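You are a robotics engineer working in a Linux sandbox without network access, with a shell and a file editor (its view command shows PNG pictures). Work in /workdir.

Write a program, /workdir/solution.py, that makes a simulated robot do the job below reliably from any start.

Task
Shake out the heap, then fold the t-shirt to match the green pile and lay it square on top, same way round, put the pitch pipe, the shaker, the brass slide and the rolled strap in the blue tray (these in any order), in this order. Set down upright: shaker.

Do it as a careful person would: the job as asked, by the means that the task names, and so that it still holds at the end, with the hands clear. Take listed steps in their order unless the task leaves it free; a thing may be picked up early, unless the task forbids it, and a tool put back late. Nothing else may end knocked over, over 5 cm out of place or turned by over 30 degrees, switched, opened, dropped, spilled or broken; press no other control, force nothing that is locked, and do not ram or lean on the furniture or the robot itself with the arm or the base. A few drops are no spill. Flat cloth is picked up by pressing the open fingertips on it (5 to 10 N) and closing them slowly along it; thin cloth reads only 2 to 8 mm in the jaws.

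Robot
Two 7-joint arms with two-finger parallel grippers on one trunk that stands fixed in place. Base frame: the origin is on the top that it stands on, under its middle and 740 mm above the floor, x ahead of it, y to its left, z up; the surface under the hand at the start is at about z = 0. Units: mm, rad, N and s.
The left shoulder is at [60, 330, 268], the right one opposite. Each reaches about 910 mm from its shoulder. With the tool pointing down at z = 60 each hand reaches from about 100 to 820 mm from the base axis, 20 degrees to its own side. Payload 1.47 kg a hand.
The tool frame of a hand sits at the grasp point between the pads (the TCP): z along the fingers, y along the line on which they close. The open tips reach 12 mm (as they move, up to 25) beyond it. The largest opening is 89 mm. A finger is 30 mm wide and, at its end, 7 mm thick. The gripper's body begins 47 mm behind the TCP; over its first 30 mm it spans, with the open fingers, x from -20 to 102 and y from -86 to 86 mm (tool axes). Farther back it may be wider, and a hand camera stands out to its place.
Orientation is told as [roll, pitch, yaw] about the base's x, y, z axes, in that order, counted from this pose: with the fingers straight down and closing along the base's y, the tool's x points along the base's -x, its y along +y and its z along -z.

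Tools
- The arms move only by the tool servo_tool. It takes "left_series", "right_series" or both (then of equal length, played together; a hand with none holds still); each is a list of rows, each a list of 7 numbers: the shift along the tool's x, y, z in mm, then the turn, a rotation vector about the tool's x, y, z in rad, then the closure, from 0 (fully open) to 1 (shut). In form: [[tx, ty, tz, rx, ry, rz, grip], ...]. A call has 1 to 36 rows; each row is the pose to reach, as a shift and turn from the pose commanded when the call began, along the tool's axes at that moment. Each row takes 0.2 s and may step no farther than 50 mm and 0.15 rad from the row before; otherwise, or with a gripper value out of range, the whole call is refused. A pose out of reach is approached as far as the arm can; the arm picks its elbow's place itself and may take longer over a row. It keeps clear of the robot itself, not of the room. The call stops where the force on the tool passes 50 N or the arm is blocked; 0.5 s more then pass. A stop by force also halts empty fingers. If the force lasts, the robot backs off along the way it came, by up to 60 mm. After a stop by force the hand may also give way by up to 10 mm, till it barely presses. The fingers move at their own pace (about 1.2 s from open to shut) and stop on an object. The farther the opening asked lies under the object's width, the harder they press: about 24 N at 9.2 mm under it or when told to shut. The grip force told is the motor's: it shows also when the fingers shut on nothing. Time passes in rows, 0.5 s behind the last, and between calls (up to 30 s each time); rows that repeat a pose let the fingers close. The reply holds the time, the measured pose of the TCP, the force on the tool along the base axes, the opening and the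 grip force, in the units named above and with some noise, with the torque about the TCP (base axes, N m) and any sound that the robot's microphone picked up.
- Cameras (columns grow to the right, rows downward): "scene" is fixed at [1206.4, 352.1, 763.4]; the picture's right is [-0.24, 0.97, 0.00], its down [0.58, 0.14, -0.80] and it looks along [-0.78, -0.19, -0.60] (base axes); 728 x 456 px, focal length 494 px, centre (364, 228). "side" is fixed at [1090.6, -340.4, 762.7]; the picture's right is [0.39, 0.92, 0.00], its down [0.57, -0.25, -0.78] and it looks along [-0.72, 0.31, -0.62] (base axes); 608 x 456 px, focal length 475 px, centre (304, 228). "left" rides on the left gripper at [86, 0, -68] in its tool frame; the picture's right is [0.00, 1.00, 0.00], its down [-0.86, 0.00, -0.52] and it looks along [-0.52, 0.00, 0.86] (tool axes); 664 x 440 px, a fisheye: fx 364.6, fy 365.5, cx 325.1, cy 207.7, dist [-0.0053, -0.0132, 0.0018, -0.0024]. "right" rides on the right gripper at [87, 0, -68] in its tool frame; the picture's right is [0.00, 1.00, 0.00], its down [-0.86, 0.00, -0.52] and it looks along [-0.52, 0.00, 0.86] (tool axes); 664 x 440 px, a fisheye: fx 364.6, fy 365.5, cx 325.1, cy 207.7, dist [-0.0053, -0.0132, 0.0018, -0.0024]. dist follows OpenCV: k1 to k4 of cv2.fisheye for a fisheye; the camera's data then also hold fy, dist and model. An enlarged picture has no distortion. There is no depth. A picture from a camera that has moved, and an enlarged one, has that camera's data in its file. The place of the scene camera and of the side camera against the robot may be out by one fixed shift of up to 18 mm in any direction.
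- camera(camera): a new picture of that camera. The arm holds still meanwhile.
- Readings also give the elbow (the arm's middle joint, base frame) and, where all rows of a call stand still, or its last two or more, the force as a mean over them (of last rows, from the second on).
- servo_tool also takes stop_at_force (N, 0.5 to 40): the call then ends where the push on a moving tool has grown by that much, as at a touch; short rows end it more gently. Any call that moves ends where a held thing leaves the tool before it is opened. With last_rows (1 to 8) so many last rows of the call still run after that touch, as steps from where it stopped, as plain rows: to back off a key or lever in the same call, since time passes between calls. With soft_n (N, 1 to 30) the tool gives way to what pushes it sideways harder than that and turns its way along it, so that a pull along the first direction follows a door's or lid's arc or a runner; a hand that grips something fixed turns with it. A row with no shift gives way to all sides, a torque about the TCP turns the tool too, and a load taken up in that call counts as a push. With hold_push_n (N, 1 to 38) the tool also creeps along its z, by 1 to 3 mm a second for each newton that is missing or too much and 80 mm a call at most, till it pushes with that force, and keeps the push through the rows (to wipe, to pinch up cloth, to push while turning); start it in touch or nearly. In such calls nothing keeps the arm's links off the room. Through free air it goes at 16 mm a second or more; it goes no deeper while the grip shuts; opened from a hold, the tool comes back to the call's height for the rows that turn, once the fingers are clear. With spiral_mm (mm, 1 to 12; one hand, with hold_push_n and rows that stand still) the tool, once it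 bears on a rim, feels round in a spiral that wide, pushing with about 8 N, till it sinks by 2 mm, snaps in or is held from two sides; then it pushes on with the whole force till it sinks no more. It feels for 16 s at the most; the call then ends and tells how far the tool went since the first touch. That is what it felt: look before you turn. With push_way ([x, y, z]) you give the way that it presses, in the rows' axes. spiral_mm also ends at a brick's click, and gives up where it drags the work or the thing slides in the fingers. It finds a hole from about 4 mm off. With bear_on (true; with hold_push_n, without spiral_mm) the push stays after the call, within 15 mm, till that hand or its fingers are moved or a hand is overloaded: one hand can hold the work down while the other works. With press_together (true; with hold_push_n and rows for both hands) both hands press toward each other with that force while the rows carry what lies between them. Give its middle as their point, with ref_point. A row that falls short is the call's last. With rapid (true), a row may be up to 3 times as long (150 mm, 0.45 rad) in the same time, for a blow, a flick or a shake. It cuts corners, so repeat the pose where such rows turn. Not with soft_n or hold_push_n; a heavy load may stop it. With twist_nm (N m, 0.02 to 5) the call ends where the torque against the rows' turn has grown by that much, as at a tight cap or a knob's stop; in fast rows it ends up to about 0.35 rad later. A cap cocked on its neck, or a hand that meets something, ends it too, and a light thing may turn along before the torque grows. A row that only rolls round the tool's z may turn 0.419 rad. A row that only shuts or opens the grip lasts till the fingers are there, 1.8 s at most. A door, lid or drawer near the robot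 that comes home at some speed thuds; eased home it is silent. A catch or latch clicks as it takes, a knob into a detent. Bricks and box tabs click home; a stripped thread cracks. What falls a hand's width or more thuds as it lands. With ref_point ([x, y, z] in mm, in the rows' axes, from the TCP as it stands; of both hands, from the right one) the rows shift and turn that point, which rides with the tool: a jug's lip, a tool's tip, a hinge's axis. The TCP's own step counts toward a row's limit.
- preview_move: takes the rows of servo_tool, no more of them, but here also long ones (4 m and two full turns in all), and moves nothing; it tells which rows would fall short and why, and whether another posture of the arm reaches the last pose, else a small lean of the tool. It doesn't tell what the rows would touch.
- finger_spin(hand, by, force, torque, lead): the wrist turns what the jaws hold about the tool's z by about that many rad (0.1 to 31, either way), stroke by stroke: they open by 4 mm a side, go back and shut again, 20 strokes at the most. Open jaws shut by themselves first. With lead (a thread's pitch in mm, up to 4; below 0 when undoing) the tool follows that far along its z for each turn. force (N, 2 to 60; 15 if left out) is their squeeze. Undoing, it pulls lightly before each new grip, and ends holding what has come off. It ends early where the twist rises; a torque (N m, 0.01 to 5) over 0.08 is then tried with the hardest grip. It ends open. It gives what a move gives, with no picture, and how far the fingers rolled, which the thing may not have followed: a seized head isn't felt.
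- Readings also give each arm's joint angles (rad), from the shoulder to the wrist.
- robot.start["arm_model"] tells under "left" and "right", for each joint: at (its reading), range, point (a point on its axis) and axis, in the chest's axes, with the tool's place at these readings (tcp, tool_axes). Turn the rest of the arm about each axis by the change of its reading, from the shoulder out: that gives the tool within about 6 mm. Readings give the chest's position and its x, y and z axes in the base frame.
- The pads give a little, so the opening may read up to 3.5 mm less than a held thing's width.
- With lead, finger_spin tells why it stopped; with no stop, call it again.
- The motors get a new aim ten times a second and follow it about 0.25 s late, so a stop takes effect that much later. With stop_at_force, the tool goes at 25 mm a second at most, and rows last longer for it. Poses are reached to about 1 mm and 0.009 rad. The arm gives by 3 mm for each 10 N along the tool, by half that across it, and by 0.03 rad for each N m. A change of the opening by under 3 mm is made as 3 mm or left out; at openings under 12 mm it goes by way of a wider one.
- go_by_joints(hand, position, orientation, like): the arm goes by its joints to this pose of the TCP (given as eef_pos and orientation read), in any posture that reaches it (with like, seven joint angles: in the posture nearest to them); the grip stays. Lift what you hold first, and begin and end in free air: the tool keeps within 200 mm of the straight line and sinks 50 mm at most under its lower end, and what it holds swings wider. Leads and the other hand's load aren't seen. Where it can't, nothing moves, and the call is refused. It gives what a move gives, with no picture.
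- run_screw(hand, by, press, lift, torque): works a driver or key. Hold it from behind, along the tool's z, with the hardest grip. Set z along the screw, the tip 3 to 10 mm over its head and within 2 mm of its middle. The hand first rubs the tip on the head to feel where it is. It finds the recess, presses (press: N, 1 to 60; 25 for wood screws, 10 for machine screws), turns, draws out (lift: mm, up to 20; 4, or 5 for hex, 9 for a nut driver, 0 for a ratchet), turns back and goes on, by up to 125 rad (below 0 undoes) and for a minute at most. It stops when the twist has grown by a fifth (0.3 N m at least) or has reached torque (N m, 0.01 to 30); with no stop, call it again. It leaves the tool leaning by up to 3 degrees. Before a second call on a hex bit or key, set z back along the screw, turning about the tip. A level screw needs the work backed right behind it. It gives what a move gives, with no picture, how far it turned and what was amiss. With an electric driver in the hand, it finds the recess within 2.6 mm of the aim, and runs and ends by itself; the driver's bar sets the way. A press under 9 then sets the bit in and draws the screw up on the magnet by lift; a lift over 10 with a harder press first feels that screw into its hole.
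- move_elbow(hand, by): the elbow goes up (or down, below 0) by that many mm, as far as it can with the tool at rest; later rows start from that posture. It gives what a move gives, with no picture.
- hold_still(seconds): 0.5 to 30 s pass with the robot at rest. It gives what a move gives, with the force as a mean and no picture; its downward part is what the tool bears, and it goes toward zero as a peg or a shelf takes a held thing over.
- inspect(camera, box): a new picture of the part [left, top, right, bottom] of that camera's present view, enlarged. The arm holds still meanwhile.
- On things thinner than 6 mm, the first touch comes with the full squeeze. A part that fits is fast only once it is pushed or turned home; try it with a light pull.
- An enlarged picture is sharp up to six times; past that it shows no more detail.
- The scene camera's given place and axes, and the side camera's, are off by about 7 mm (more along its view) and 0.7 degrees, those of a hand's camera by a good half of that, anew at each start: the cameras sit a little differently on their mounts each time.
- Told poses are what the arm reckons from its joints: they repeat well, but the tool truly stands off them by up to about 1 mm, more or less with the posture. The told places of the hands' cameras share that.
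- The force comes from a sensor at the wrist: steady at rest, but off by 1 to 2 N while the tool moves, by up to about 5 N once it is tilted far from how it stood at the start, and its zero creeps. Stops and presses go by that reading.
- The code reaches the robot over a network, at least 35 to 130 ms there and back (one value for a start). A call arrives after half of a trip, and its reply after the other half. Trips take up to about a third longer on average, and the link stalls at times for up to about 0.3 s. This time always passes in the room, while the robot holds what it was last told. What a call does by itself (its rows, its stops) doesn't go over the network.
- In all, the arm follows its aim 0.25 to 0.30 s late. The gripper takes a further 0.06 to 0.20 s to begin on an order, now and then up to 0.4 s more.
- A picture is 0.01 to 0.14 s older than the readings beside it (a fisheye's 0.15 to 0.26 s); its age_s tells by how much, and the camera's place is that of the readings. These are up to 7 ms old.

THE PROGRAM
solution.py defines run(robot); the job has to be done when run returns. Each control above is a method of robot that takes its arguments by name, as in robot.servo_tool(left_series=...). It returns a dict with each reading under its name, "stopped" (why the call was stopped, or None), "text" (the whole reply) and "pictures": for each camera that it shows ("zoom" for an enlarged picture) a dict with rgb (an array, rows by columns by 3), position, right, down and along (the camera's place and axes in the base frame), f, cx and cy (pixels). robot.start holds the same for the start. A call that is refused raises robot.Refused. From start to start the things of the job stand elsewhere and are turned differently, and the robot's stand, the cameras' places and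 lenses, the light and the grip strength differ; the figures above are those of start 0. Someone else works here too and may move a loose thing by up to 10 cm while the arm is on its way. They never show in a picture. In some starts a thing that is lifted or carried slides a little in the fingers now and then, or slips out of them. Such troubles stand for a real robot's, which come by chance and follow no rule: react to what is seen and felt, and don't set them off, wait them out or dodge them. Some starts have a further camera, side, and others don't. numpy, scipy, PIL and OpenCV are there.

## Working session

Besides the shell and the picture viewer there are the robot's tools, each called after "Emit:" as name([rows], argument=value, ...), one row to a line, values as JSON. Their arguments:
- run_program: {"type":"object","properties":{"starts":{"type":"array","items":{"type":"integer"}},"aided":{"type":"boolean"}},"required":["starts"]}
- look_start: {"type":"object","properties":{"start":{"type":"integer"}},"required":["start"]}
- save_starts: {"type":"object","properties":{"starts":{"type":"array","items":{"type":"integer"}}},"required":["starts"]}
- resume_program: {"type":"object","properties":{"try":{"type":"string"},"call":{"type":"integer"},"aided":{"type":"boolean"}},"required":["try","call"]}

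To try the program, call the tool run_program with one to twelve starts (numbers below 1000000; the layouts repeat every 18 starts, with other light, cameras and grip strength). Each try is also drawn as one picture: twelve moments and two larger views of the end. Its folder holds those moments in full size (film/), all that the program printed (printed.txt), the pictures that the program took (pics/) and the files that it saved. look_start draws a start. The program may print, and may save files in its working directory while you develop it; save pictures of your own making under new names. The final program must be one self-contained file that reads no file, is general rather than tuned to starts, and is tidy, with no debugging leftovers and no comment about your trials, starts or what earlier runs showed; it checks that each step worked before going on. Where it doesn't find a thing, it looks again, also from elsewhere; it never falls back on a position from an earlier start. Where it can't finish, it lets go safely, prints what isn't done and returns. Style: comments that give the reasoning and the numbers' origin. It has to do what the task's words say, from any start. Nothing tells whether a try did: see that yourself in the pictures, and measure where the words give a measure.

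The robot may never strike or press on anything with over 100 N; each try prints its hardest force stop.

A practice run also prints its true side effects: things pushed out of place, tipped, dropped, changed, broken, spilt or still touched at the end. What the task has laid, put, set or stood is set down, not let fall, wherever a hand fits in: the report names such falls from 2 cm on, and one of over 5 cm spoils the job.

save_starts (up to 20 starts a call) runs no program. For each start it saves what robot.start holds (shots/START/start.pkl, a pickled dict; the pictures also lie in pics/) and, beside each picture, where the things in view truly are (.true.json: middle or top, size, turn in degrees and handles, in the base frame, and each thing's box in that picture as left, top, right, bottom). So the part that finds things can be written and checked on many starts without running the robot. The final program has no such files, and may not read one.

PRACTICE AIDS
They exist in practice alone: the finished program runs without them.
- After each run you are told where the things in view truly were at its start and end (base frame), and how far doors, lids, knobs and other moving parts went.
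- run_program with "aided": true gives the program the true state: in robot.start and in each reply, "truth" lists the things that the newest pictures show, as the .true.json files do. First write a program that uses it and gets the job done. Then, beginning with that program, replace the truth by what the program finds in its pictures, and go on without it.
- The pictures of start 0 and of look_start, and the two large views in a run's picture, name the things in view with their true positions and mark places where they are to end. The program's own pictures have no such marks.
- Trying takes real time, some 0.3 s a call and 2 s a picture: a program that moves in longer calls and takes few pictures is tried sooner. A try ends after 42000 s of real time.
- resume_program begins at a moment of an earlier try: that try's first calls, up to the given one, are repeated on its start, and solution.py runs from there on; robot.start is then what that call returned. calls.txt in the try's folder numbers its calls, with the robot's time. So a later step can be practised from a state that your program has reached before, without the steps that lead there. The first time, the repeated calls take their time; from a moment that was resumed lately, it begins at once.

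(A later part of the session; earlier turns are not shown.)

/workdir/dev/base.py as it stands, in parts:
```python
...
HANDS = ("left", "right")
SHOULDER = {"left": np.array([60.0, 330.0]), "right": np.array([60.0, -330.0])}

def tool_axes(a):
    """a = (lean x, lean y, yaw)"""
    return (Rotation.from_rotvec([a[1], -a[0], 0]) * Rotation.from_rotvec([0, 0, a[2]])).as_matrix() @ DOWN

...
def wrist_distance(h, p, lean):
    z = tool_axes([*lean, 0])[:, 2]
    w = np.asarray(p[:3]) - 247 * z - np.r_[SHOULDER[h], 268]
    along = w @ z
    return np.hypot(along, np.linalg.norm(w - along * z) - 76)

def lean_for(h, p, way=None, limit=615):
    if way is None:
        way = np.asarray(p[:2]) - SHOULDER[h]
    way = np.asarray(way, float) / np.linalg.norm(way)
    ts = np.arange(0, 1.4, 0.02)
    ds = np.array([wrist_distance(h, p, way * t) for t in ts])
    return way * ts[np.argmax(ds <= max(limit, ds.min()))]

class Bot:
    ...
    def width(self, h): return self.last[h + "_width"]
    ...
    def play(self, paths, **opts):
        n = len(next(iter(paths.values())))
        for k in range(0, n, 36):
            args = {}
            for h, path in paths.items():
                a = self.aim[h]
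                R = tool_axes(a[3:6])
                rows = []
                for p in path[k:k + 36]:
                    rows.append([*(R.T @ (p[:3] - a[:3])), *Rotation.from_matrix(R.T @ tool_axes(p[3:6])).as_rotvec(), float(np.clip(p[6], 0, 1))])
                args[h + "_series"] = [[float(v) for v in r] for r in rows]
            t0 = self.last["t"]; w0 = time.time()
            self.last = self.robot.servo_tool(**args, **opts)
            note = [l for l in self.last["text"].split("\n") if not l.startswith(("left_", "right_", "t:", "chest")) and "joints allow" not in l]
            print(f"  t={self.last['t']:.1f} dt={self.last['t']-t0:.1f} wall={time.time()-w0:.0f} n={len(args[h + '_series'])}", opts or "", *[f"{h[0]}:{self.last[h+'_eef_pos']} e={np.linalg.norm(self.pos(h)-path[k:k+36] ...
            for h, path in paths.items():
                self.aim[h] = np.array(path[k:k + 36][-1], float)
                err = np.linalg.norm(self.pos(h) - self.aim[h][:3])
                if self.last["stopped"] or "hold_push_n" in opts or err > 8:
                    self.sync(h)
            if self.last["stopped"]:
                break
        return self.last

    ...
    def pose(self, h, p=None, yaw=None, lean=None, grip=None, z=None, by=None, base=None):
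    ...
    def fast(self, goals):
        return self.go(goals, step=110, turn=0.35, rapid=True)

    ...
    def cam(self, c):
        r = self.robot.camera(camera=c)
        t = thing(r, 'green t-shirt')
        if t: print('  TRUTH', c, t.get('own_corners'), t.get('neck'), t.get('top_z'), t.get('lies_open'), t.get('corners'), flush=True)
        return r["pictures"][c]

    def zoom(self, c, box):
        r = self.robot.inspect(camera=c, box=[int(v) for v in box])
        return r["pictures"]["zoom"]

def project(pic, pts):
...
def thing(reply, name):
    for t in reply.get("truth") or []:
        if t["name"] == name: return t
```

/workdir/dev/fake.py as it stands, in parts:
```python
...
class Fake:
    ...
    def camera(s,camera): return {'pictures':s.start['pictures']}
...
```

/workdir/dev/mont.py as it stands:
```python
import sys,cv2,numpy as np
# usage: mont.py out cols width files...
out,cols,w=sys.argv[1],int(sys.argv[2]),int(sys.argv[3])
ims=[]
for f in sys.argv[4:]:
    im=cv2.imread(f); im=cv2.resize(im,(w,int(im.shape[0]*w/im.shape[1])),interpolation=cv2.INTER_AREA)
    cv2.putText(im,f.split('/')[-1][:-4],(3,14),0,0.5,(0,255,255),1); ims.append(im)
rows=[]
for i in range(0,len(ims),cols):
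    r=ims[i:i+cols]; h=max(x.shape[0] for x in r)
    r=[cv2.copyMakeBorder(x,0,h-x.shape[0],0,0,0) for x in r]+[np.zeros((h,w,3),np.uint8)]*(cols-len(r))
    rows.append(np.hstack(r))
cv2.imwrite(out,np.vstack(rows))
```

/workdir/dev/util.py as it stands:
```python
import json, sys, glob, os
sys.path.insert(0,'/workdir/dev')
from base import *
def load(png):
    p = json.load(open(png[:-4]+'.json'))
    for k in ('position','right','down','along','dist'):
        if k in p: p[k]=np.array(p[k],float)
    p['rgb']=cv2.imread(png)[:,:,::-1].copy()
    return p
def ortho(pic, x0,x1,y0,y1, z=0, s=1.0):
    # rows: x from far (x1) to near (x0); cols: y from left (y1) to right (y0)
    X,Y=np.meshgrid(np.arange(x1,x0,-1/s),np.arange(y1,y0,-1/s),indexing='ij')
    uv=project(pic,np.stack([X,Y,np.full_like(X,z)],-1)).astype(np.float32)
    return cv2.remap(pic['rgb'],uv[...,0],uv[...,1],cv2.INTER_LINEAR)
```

```bash
cd /workdir; f=""; for n in 7 25 51 15 33 0 6 13 14 12 11; do f="$f $(ls runs/005_start$n/pics/*zoom.png | tail -1)"; done; python3 dev/mont.py viz/a.png 4 450 $f; f=""; for n in 7 25 33; do f="$f $(ls runs/005_start$n/pics/*scene.png | sed -n '4,6p')"; done; python3 dev/mont.py viz/b.png 3 600 $f; head -12 runs/005_start7/printed.txt | cut -c1-220 | grep -v TRUTH
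```

```text
7 ('two', 'L1', 'R1', 30) 23:34:17
  t=2.5 dt=2.5 wall=8 n=9 {'rapid': True} r:[634.2, -195.5, 259.8] e=1 F[0.3, -0.2, -0.5] w=88.9
  t=6.2 dt=3.7 wall=13 n=11 {'rapid': True} l:[578.3, 21.5, 149.7] e=1 F[0.3, 0.2, -0.2] w=30.0 r:[634.4, -135.5, 151.5] e=2 F[-0.1, 0.1, 0.0] w=30.0
  t=7.6 dt=1.4 wall=45 n=4  l:[579.3, 20.2, 27.9] e=3 F[-1.0, 1.3, 5.6] w=30.4 r:[635.0, -135.5, 27.7] e=2 F[0.2, -0.3, 2.6] w=30.0
  t=14.4 dt=6.8 wall=500 n=2  l:[578.9, 19.8, 27.7] e=3 F[-0.3, -0.7, 4.0] w=2.3 r:[634.5, -136.3, 27.6] e=2 F[-0.5, 0.4, 2.3] w=3.9
  t=18.7 dt=4.3 wall=130 n=16  l:[430.0, 285.9, 499.9] e=1 F[0.4, -0.2, -0.5] w=2.3 r:[429.8, 55.9, 499.6] e=1 F[-0.1, 0.3, -0.5] w=3.5
  t=23.1 dt=4.4 wall=113 n=18 {'stop_at_force': 2.5} l:[429.9, 375.4, 500.0] e=0 F[0.2, -2.6, -0.3] w=2.3 r:[430.1, -34.8, 501.3] e=1 F[0.0, 2.2, -0.3] w=3.5
```

View /workdir/viz/a.png

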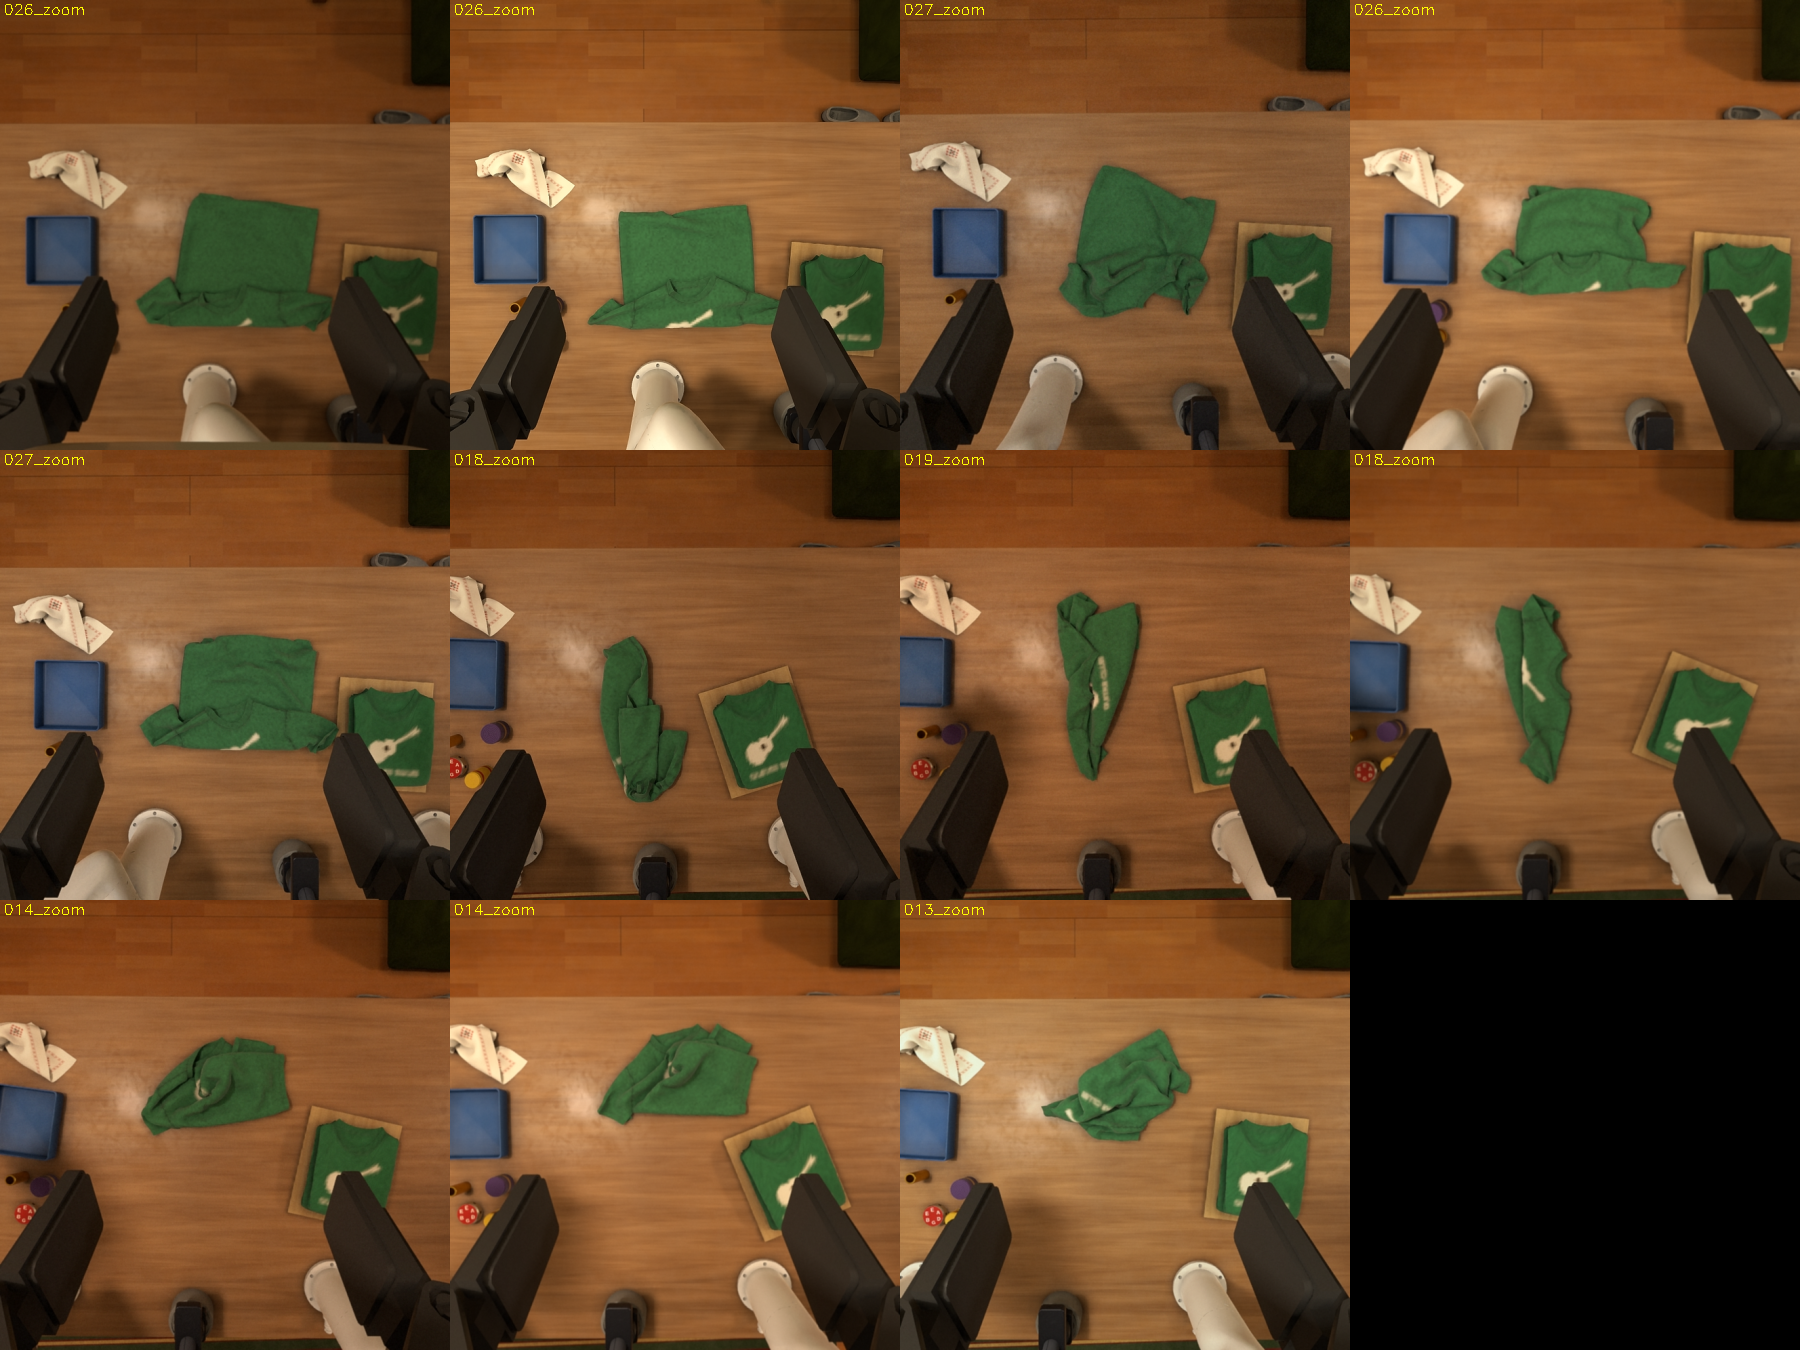

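View /workdir/viz/b.png

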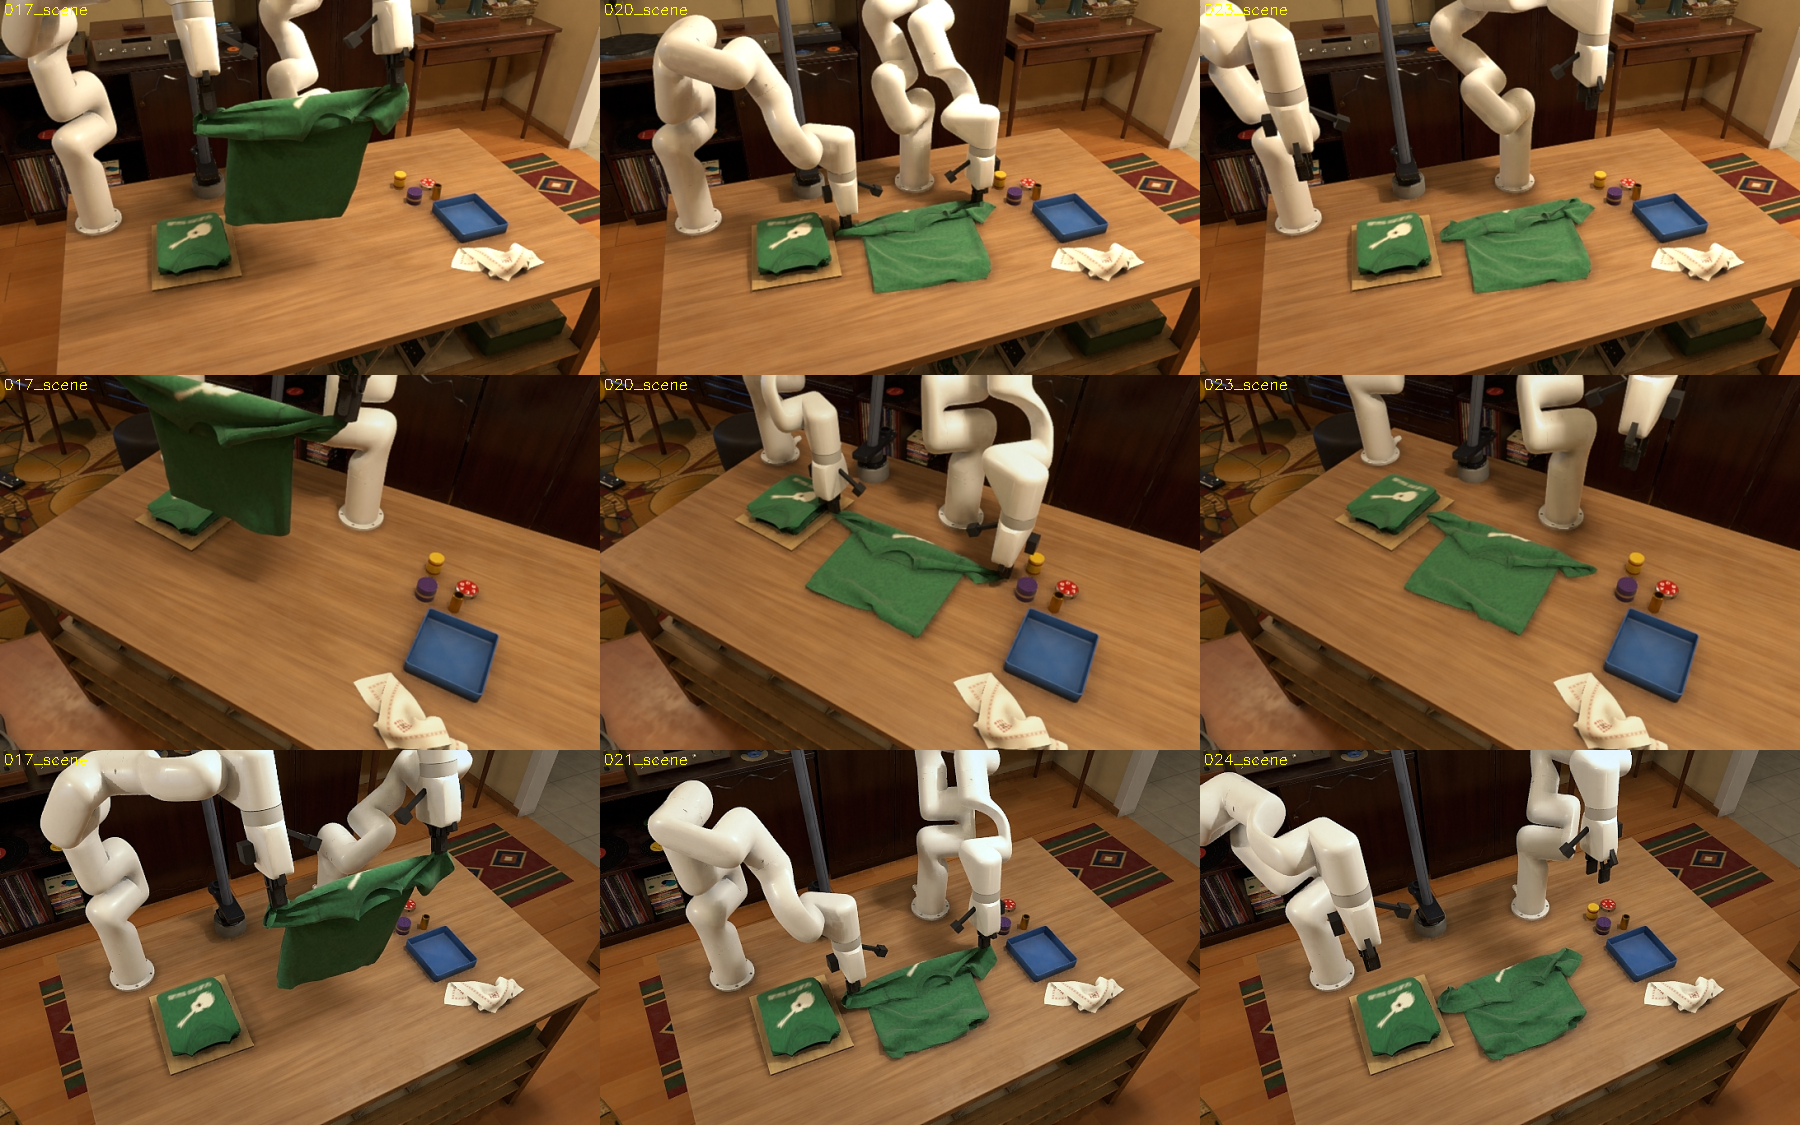

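```bash
cd /workdir; python3 - <<'EOF'
import sys; sys.path.insert(0,'dev')
from util import *
ims=[]
for n in (7,25,51,15,33,0,5,6,13,14,12,11):
    fs=sorted(glob.glob(f'runs/005_start{n}/pics/*zoom.png'))[-1]
    k=int(os.path.basename(fs)[:3])-1
    f=glob.glob(f'runs/005_start{n}/pics/{k:03d}_*.png')[0]
    p=load(f); rgb=p['rgb'].astype(float)
    r,g,b=cv2.GaussianBlur(rgb,(0,0),0.7).transpose(2,0,1)
    m=(g>r*1.0)&(g>b*1.1)&(g>20)
    nn,lab,st,_=cv2.connectedComponentsWithStats(m.astype(np.uint8))
    print(n,[(int(st[i,4]),np.median(rgb[lab==i],0).astype(int).tolist()) for i in range(1,nn) if st[i,4]>500], np.median(rgb[150:200,250:400].reshape(-1,3),0))
    im=p['rgb'][:,:,::-1].copy(); im[m]=im[m]//2+np.array([128,0,128],np.uint8)
    ims.append(cv2.resize(im,None,fx=.7,fy=.7))
cv2.imwrite('viz/a.png',np.vstack([np.hstack(ims[3*j:3*j+3]) for j in range(2)]))
for n in (7,25):
    p=load(sorted(glob.glob(f'runs/005_start{n}/pics/*zoom.png'))[-1])
    ims.append(ortho(p,150,600,-20,560,z=4,s=1.3)[:,:,::-1])
cv2.imwrite('viz/b.png',np.hstack(ims[-2:]))
EOF
```

```text
7 [(26033, [69, 110, 59]), (4149, [46, 76, 36])] [179. 121.  68.]
25 [(2397, [45, 45, 11]), (23324, [75, 123, 68]), (5205, [50, 86, 43])] [200. 142.  85.]
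51 [(2933, [45, 46, 13]), (23595, [65, 108, 63]), (5152, [51, 89, 48])] [ 70. 118.  69.]
15 [(21405, [78, 128, 71]), (5049, [61, 103, 54])] [ 86. 134.  76.]
33 [(23974, [69, 113, 66]), (5931, [56, 96, 51])] [ 76. 120.  71.]
0 [(12000, [61, 96, 52]), (7915, [54, 95, 49])] [171. 114.  65.]
5 [(1452, [38, 39, 9]), (8103, [66, 102, 61]), (6854, [55, 98, 54])] [149. 115.  71.]
6 [(13294, [65, 99, 52]), (5978, [54, 91, 45])] [ 70. 104.  55.]
13 [(12373, [63, 102, 55]), (6311, [56, 99, 51])] [150. 111.  61.]
14 [(13920, [67, 99, 53]), (5992, [60, 98, 50])] [66. 98. 53.]
12 [(15245, [71, 109, 59]), (6268, [66, 113, 59])] [ 70. 109.  59.]
11 [(3982, [38, 39, 9]), (12733, [59, 96, 55]), (6618, [53, 96, 51])] [60. 99. 57.]
```

View /workdir/viz/a.png

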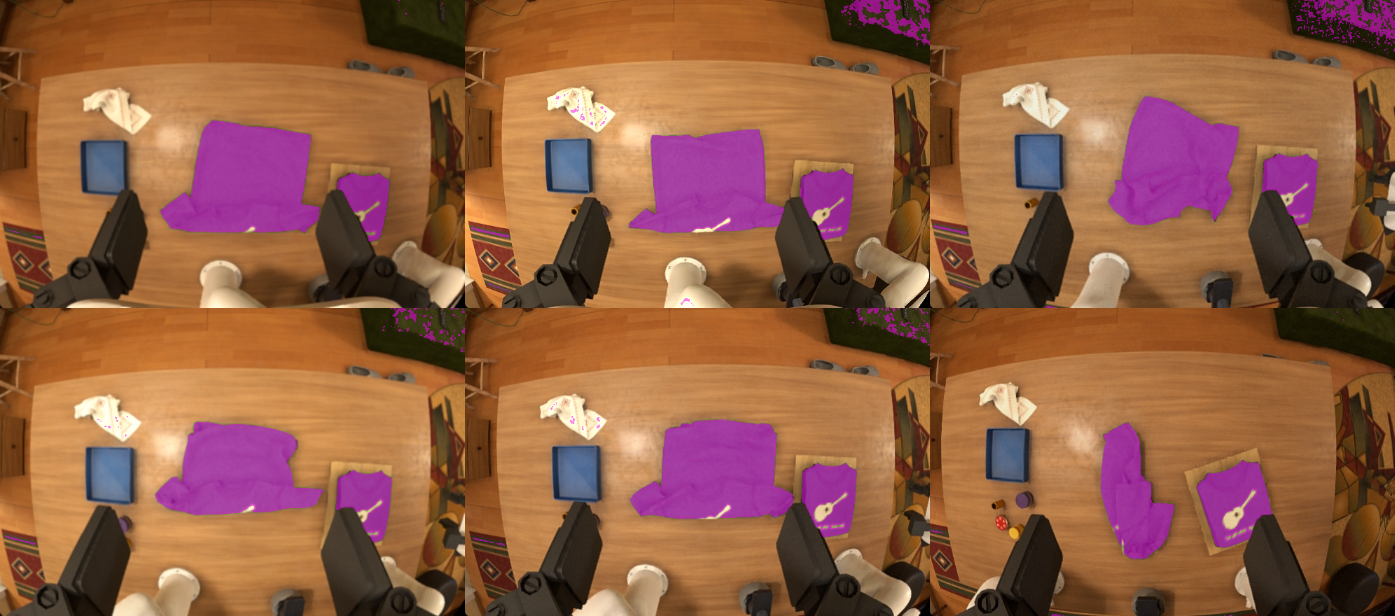

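View /workdir/viz/b.png

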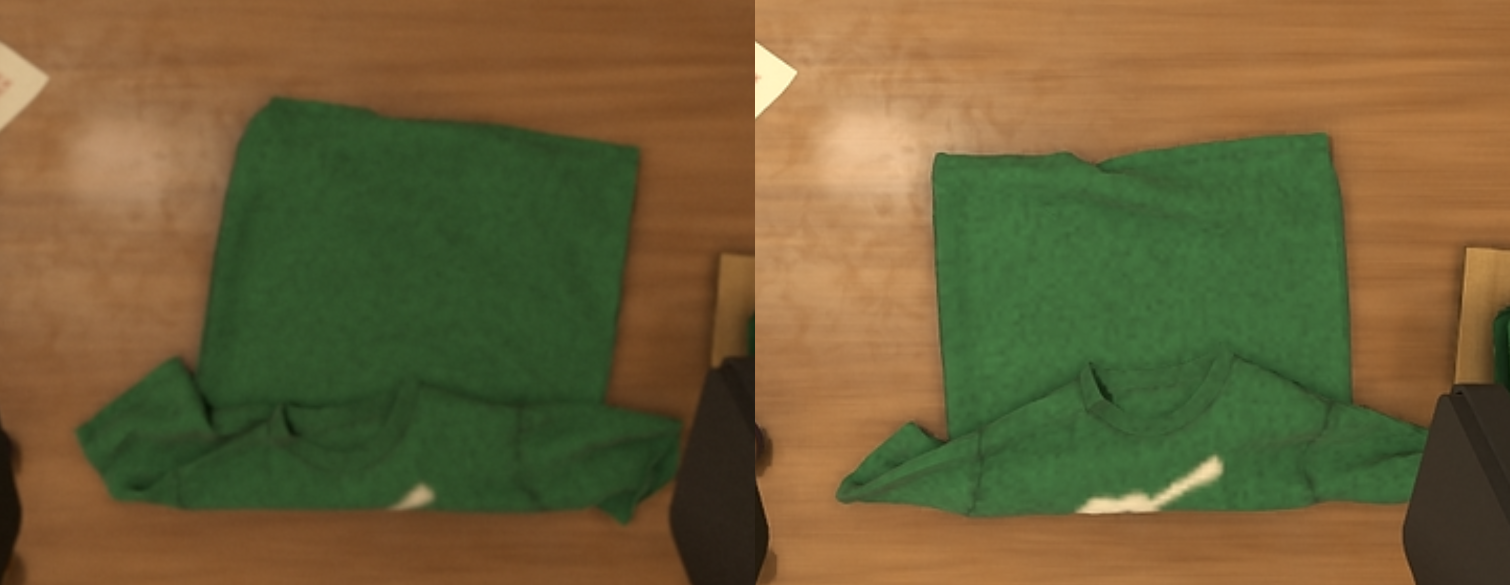

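```bash
cd /workdir && python3 - <<'EOF'
s=open('dev/base.py').read()
s=s.replace("            print(f\"  t=","            log(f\"  t=").replace(", *note, flush=True)",", *note)").replace("if t: print('  TRUTH', c, t.get('own_corners'), t.get('neck'), t.get('top_z'), t.get('lies_open'), t.get('corners'), flush=True)","if t: log('  TRUTH', c, t.get('own_corners'), t.get('neck'), t.get('top_z'), t.get('lies_open'))")
s=s.replace("def tool_axes(a):","def log(*a):\n    with open('log.txt','a') as f: print(*a, file=f)\n\ndef tool_axes(a):")
s=s.replace("""    ds = np.array([wrist_distance(h, p, way * t) for t in ts])
""","""    z = np.c_[np.sin(ts)[:, None] * way, -np.cos(ts)]
    w = np.asarray(p[:3]) - 247 * z - np.r_[SHOULDER[h], 268]
    along = (w * z).sum(1)
    ds = np.hypot(along, np.linalg.norm(w - along[:, None] * z, axis=1) - 76)
""")
open('dev/base.py','w').write(s)
EOF
cat > dev/see.py <<'EOF'

def unit(v):
    return np.asarray(v, float) / (np.linalg.norm(v) + 1e-9)

def perp(v):
    return np.array([-v[1], v[0]])

def heading(v):
    return np.arctan2(v[1], v[0])

class Plan:
    """A picture redrawn from straight above on the level z; rows go along x, columns along y."""
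    def __init__(self, pic, z=4.0, box=(60, 780, -850, 850), mm=2.0):
        self.origin, self.mm = np.array([box[0], box[2]], float), mm
        x, y = np.meshgrid(np.arange(box[0], box[1], mm), np.arange(box[2], box[3], mm), indexing="ij")
        self.xy = np.stack([x, y], -1)
        uv = project(pic, np.dstack([x, y, np.full_like(x, z)])).astype(np.float32)
        self.rgb = cv2.remap(cv2.GaussianBlur(pic["rgb"], (0, 0), 0.7), uv[..., 0], uv[..., 1], cv2.INTER_LINEAR)
        r, g, b = self.rgb.astype(np.float32).transpose(2, 0, 1)
        self.green = (g > 1.05 * r + 2) & (g > 1.2 * b + 2)

    def cell(self, xy):
        return (np.asarray(xy)[..., ::-1] - self.origin[::-1]) / self.mm

    def fill(self, poly):
        m = np.zeros(self.green.shape, np.uint8)
        cv2.fillPoly(m, [np.round(self.cell(poly)).astype(np.int32)], 1)
        return m > 0

    def outlines(self, mask, least=3000):
        m = cv2.morphologyEx(mask.astype(np.uint8), cv2.MORPH_OPEN, np.ones((3, 3), np.uint8))
        m = cv2.morphologyEx(m, cv2.MORPH_CLOSE, np.ones((3, 3), np.uint8))
        found = [c[:, 0, ::-1] * self.mm + self.origin for c in cv2.findContours(m, cv2.RETR_EXTERNAL, cv2.CHAIN_APPROX_NONE)[0]]
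        return sorted([resample(c) for c in found if len(c) > 3 and area(c) > least], key=area, reverse=True)

def area(poly):
    return cv2.contourArea(np.float32(poly))

def resample(poly, step=2.0):
    """Evenly spaced points, anticlockwise: the inside lies to the left."""
    if cv2.contourArea(np.float32(poly), True) < 0:
        poly = poly[::-1]
    p = np.vstack([poly, poly[:1]])
    s = np.r_[0, np.cumsum(np.linalg.norm(np.diff(p, axis=0), axis=1))]
    t = np.arange(0, s[-1], step)
    return np.c_[np.interp(t, s, p[:, 0]), np.interp(t, s, p[:, 1])]

def corners(c, arm=9, least=0.7):
    a, b = c - np.roll(c, arm, 0), np.roll(c, -arm, 0) - c
    turn = np.arctan2(a[:, 0] * b[:, 1] - a[:, 1] * b[:, 0], (a * b).sum(1))
    peak = np.max([np.roll(turn, k) for k in range(-arm + 2, arm - 1)], 0)
    return [i for i in range(len(c)) if turn[i] >= peak[i] and turn[i] > least]

def straight_run(c, i, way, slack=5.0):
    n = len(c)
    for k in range(8, n // 2):
        seg = c[(i + way * np.arange(k + 1)) % n] - c[i]
        if np.abs(seg @ perp(unit(seg[-1]))).max() > slack:
            break
    return 2.0 * k

def corner_spot(c, i, along=20.0, inward=9.0):
    """Where to pinch at corner i, and the way of the edge from the corner."""
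    way = max((1, -1), key=lambda w: straight_run(c, i, w))
    d = unit(c[(i + way * 20) % len(c)] - c[(i + way * 2) % len(c)])
    return c[i] + along * d + inward * way * perp(d), d

def bisector(c, i):
    return unit(unit(c[(i + 10) % len(c)] - c[i]) + unit(c[i - 10] - c[i]))

def far_tips(c):
    ids = corners(c)
    i, j = max(((i, j) for i in ids for j in ids), key=lambda k: np.linalg.norm(c[k[0]] - c[k[1]]) + 0.3 * (c[k[0], 1] - c[k[1], 1]))
    return i, j

def rect_fill(c):
    (_, _), (w, h), _ = cv2.minAreaRect(np.float32(c))
    return area(c) / (w * h)

def rect_corners(centre, axis, length, width):
    return np.array([centre + a * length / 2 * axis + b * width / 2 * perp(axis) for a, b in ((1, 1), (-1, 1), (-1, -1), (1, -1))])

def box_of(c, near):
    """Smallest rectangle round c: centre, its axis nearest to the way `near`, length, width."""
    a = np.radians(cv2.minAreaRect(np.float32(c))[2])
    axis = max((np.array([np.cos(a + k * np.pi / 2), np.sin(a + k * np.pi / 2)]) for k in range(4)), key=lambda v: v @ near)
    u, v = c @ axis, c @ perp(axis)
    return (u.max() + u.min()) / 2 * axis + (v.max() + v.min()) / 2 * perp(axis), axis, np.ptp(u), np.ptp(v)

def sketch(name, plan, lines=(), points=()):
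    k = plan.mm
    im = cv2.resize(plan.rgb[:, :, ::-1], None, fx=k, fy=k, interpolation=cv2.INTER_CUBIC)
    im = np.clip(im * 1.3, 0, 255).astype(np.uint8)
    for l in lines: cv2.polylines(im, [np.round((plan.cell(l) + .5) * k).astype(np.int32)], True, (0, 255, 255), 1)
    for p in points: cv2.circle(im, tuple(int(v) for v in (plan.cell(p) + .5) * k), 4, (0, 0, 255), -1)
    cv2.imwrite(name + '.jpg', im[::-1, ::-1])
EOF
cat > dev/e4.py <<'EOF'
import os, re
SIDE = {'left': 1, 'right': -1}
def other(h): return 'left' if h == 'right' else 'right'
def camera_yaw(d): return heading(-np.asarray(d))

def view_pose(b, h, xy, height=635):
    cam = np.array([xy[0], np.clip(xy[1], SHOULDER[h][1] - 280, SHOULDER[h][1] + 280)])
    return b.pose(h, p=[cam[0] - 56, cam[1], height - 94], yaw=np.pi, lean=[0.37, 0], grip=0)

def park_pose(b, h):
    return b.pose(h, p=[330, SIDE[h] * 560, 380], lean=[0, 0], yaw=np.pi, grip=0)

def look(b, xy, height=635, h=None):
    h = h or ('left' if xy[1] > 0 else 'right')
    goal = {h: view_pose(b, h, xy, height), other(h): park_pose(b, other(h))}
    b.fast({k: [b.pose(k, z=max(b.aim[k][2], 170)), g, g] for k, g in goal.items()})
    return b.cam(h)

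def shirt(b, pic, pile):
    plan = Plan(pic)
    cam = pic['position']
    foot = rect_corners(pile[0], pile[1], pile[2] + 14, pile[3] + 14)
    top = cam[:2] + (foot - cam[:2]) * (cam[2] - 4) / (cam[2] - 52)
    hide = plan.fill(cv2.convexHull(np.float32(np.vstack([foot, top])))[:, 0])
    return plan, plan.outlines(plan.green & ~hide)[0]

def pinch_pose(b, h, xy, d, w, lean=None):
    a = b.pose(h, p=[*xy, 25], yaw=camera_yaw(d), grip=1 - w / 89)
    a[3:5] = lean_for(h, a, way=d * np.sign(d @ (xy - SHOULDER[h])), limit=622) if lean is None else lean
    R = tool_axes(a[3:6])
    low = -np.sign(R[2, 0]) * R[:, 0] * min(1, abs(R[2, 0]) / 0.25)
    a[:3] = np.r_[xy + 6 * low[:2] * 0, 0.3 + 15 * abs(R[2, 0])] - 24.5 * R[:, 2]
    return a

def pinch(b, poses):
    go = {}
    for h in HANDS:
        if h in poses:
            a = poses[h]
            high = b.pose(h, base=a, by=[0, 0, 150]); need = lean_for(h, high)
            if np.hypot(*need) > np.hypot(*a[3:5]): high[3:5] = need
            go[h] = [high, b.pose(h, base=a, by=[0, 0, 110])]
    b.fast(go)
    b.go({h: [b.pose(h, base=a, by=[0, 0, 30]), b.pose(h, base=a, by=[0, 0, 9]), a] for h, a in poses.items()})
    b.go({h: b.pose(h, base=a, grip=1) for h, a in poses.items()})
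    for h in poses: b.cam(h)

def release(b, hands, by={}):
    b.go({h: b.pose(h, grip=0.6) for h in hands})
    b.go({h: [b.pose(h, by=[*by.get(h, [0, 0]), 25]), b.pose(h, by=[*by.get(h, [0, 0]), 90])] for h in hands})

def both(b, x, yc, half, z, lean=0.0):
    out = {}
    for h in HANDS:
        a = b.pose(h, p=[x, yc + SIDE[h] * half, z], yaw=SIDE[h] * np.pi / 2)
        a[3:5] = lean_for(h, a, limit=600)
        out[h] = a
    return out

def series(*ways): return {h: [w[h] for w in ways] for h in ways[0]}

VAR = {0: (0.45, 'plain'), 1: (0.0, 'shake'), 2: (0.25, 'drag'), 3: (0.45, 'fling'), 4: (0.45, 'shake'), 5: (0.7, 'drag'),
       6: (0.0, 'fling'), 7: (0.45, 'plain'), 10: (0.25, 'plain'), 11: (0.45, 'shake'), 12: (0.7, 'fling'), 16: (0.45, 'drag')}
def run(robot):
    b = Bot(robot)
    n = int(re.search(r'start(\d+)', os.getcwd()).group(1))
    V = VAR[n]; log(n, V, time.strftime('%H:%M:%S'))
    b.fast({h: [view_pose(b, h, [400, SIDE[h] * 380])] * 2 for h in HANDS})
    pics = {h: b.cam(h) for h in HANDS}
    plan = Plan(pics['right'], z=30)
    blobs = plan.outlines(plan.green, 12000)[:2]
    pile_c, heap = sorted(blobs, key=rect_fill, reverse=True)
    log('fills', [rect_fill(c) for c in blobs])
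    b.fast({'right': [view_pose(b, 'right', pile_c.mean(0) + [20, 0], 450)] * 2})
    pic = b.cam('right'); b.zoom('right', [170, 0, 480, 310])
    plan = Plan(pic, z=47)
    pile = box_of(min(plan.outlines(plan.green), key=lambda c: np.linalg.norm(c.mean(0) - pile_c.mean(0))), [1, 0])
    log('pile', pile)
    r = robot.camera(camera='left')
    left_edge = min(thing(r, k)['centre'][1] - 25 for k in ('shaker', 'rolled strap'))
    right_edge = rect_corners(*pile)[:, 1].max() + 20
    lane = min((left_edge + right_edge) / 2, left_edge - 270)
    log('lane', lane, left_edge, right_edge)
    b.fast({'right': [view_pose(b, 'right', heap.mean(0), 420)] * 2})
    plan, c = shirt(b, b.cam('right'), pile)
    far = c[:, 0].max()
    i, j = far_tips(c)
    L, R = corner_spot(c, i), corner_spot(c, j)
    sketch('s0', plan, [c], [L[0], R[0], *c[corners(c)]])
    bis = bisector(c, i)
    def need(xy): return np.hypot(*lean_for('left', [*xy, 25], limit=622))
    if need(L[0]) > V[0] + 1e-3:
        to = L[0].copy()
        while need(to) > V[0] + 1e-3: to[1] += 5
        to[1] = max(to[1], L[0][1] + 40) + 15
        log('drag', to - L[0])
        pinch(b, {'right': pinch_pose(b, 'right', L[0], L[1], 28)})
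        b.go({'right': [b.pose('right', by=[0, 20, 15]), b.pose('right', p=[*to, 34])]})
        release(b, ['right'])
        b.fast({'right': [view_pose(b, 'right', heap.mean(0) + [0, 40], 420)] * 2})
        tipL, tipR = c[i] + to - L[0], c[j]
        plan, c = shirt(b, b.cam('right'), pile)
        ids = corners(c)
        i, j = (min(ids, key=lambda k: np.linalg.norm(c[k] - t)) for t in (tipL, tipR))
        log('moved', c[i] - tipL, c[j] - tipR)
        L, R = corner_spot(c, i), corner_spot(c, j)
        bis = bisector(c, i)
    if need(L[0]) > 0.08:
        L = c[i] + 17 * bis, unit(c[i] - SHOULDER['left'])
    sketch('s1', plan, [c], [L[0], R[0]])
    pinch(b, {'left': pinch_pose(b, 'left', *L, 28), 'right': pinch_pose(b, 'right', *R, 28)})
    yc = np.clip(lane, -120, 170)
    gap = np.linalg.norm(L[0] - R[0])
    up = {h: b.pose(h, by=[-25, 30 * SIDE[h] + 30, 130]) for h in HANDS}
    b.go(series(up, both(b, 520, yc, max(gap / 2 + 40, 190), 430)))
    b.go({h: b.pose(h, by=[0, SIDE[h] * 90, 0]) for h in HANDS}, step=5, stop_at_force=2.5)
    b.cam('scene')
    half = (b.aim['left'][1] - b.aim['right'][1]) / 2 - 4
    b.play(series(*[both(b, 520, yc, half, z) for z in (340, 430, 340, 430, 430)]), rapid=True)
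    b.cam('scene')
    x0 = min(far - 40, 680)
    b.go(series(both(b, x0, lane, half, 360), both(b, x0 - 270, lane, half, 120), both(b, x0 - 350, lane, min(half, 215), 40)))
    release(b, HANDS)
    plan, c = shirt(b, look(b, [450, lane]), pile)
    i, j = np.argmax(c @ [1, 0.6]), np.argmax(c @ [1, -0.6])
    d = unit(c[i] - c[j])
    L, R = c[i] - 22 * d + 11 * perp(d), c[j] + 22 * d + 11 * perp(d)
    sketch('s2', plan, [c], [L, R]); log('hem', c[i], c[j], np.linalg.norm(c[i] - c[j]))
    pinch(b, {'left': pinch_pose(b, 'left', L, -d, 28), 'right': pinch_pose(b, 'right', R, d, 28)})
    half = np.linalg.norm(L - R) / 2 + 2
    xh = min(far - 25, 650)
    b.go(series(both(b, L[0] - 130, lane, half, 220), both(b, 330, lane, half, 480)))
    b.cam('scene'); b.cam('side')
    if V[1] == 'shake':
        b.play(series(*[both(b, 330, lane, half, z) for z in (400, 490, 400, 490, 490)]), rapid=True)
        b.cam('scene'); b.cam('side')
    if V[1] == 'fling':
        b.go(series(both(b, 400, lane, half, 480)))
        b.play(series(*[both(b, x, lane, half, z) for x, z in ((300, 480), (210, 460), (230, 380), (330, 280), (430, 190), (530, 110), (xh - 40, 60), (xh, 38), (xh, 38))]), rapid=True)
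    elif V[1] == 'drag':
        b.go(series(both(b, 190, lane, half, 450), both(b, 330, lane, half, 250), both(b, 460, lane, half, 90), both(b, xh, lane, half, 36)))
    else:
        b.go(series(both(b, 190, lane, half, 450), both(b, xh, lane, half, 36)))
    b.cam('scene')
    release(b, HANDS, {h: [10, 0] for h in HANDS})
    pic = look(b, [420, lane]); b.zoom('left' if lane > 0 else 'right', [150, 0, 500, 350])
    plan, c = shirt(b, pic, pile)
    sketch('s3', plan, [c])
    log('done', time.strftime('%H:%M:%S'))
EOF
cat dev/base.py dev/see.py dev/e4.py > solution.py
python3 - <<'EOF'
import sys; sys.path.insert(0,'dev')
from util import *
exec(open('dev/see.py').read())
for f,z in (('runs/002_start0/pics/004_zoom.png',6),):
    p=load(f); t=time.time(); plan=Plan(p,z); cs=plan.outlines(plan.green); c=cs[0] if cs[0][:,0].mean()>500 else cs[1]
    i,j=far_tips(c); print(c[i],c[j],corner_spot(c,i),corner_spot(c,j),bisector(c,i),c[corners(c)],rect_fill(c),time.time()-t)
p=load('runs/002_start0/pics/009_right.png'); plan=Plan(p,47); c=plan.outlines(plan.green)[0]; print(box_of(c,[1,0]),rect_fill(c))
EOF
```

```text
[ 534.72496347 -260.        ] [ 644.09336239 -470.        ] (array([ 554.72496347, -269.        ]), array([1., 0.])) (array([ 658.37674893, -453.3571376 ]), array([0.90530872, 0.4247542 ])) [ 0.65340042 -0.75701248] [[ 564.66904756 -424.66904756]
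 [ 612.86291501 -472.        ]
 [ 644.09336239 -470.        ]
 [ 718.         -411.78888861]
 [ 720.         -378.90158698]
 [ 717.7300141  -346.        ]
 [ 534.72496347 -260.        ]
 [ 504.         -350.84862966]] 0.7746104653041246 0.051962852478027344
(array([ 313.69520617, -242.11534776]), array([0.94823094, 0.31758163]), np.float64(216.76151767222234), np.float64(181.91135590567626)) 0.8921540149903671
```

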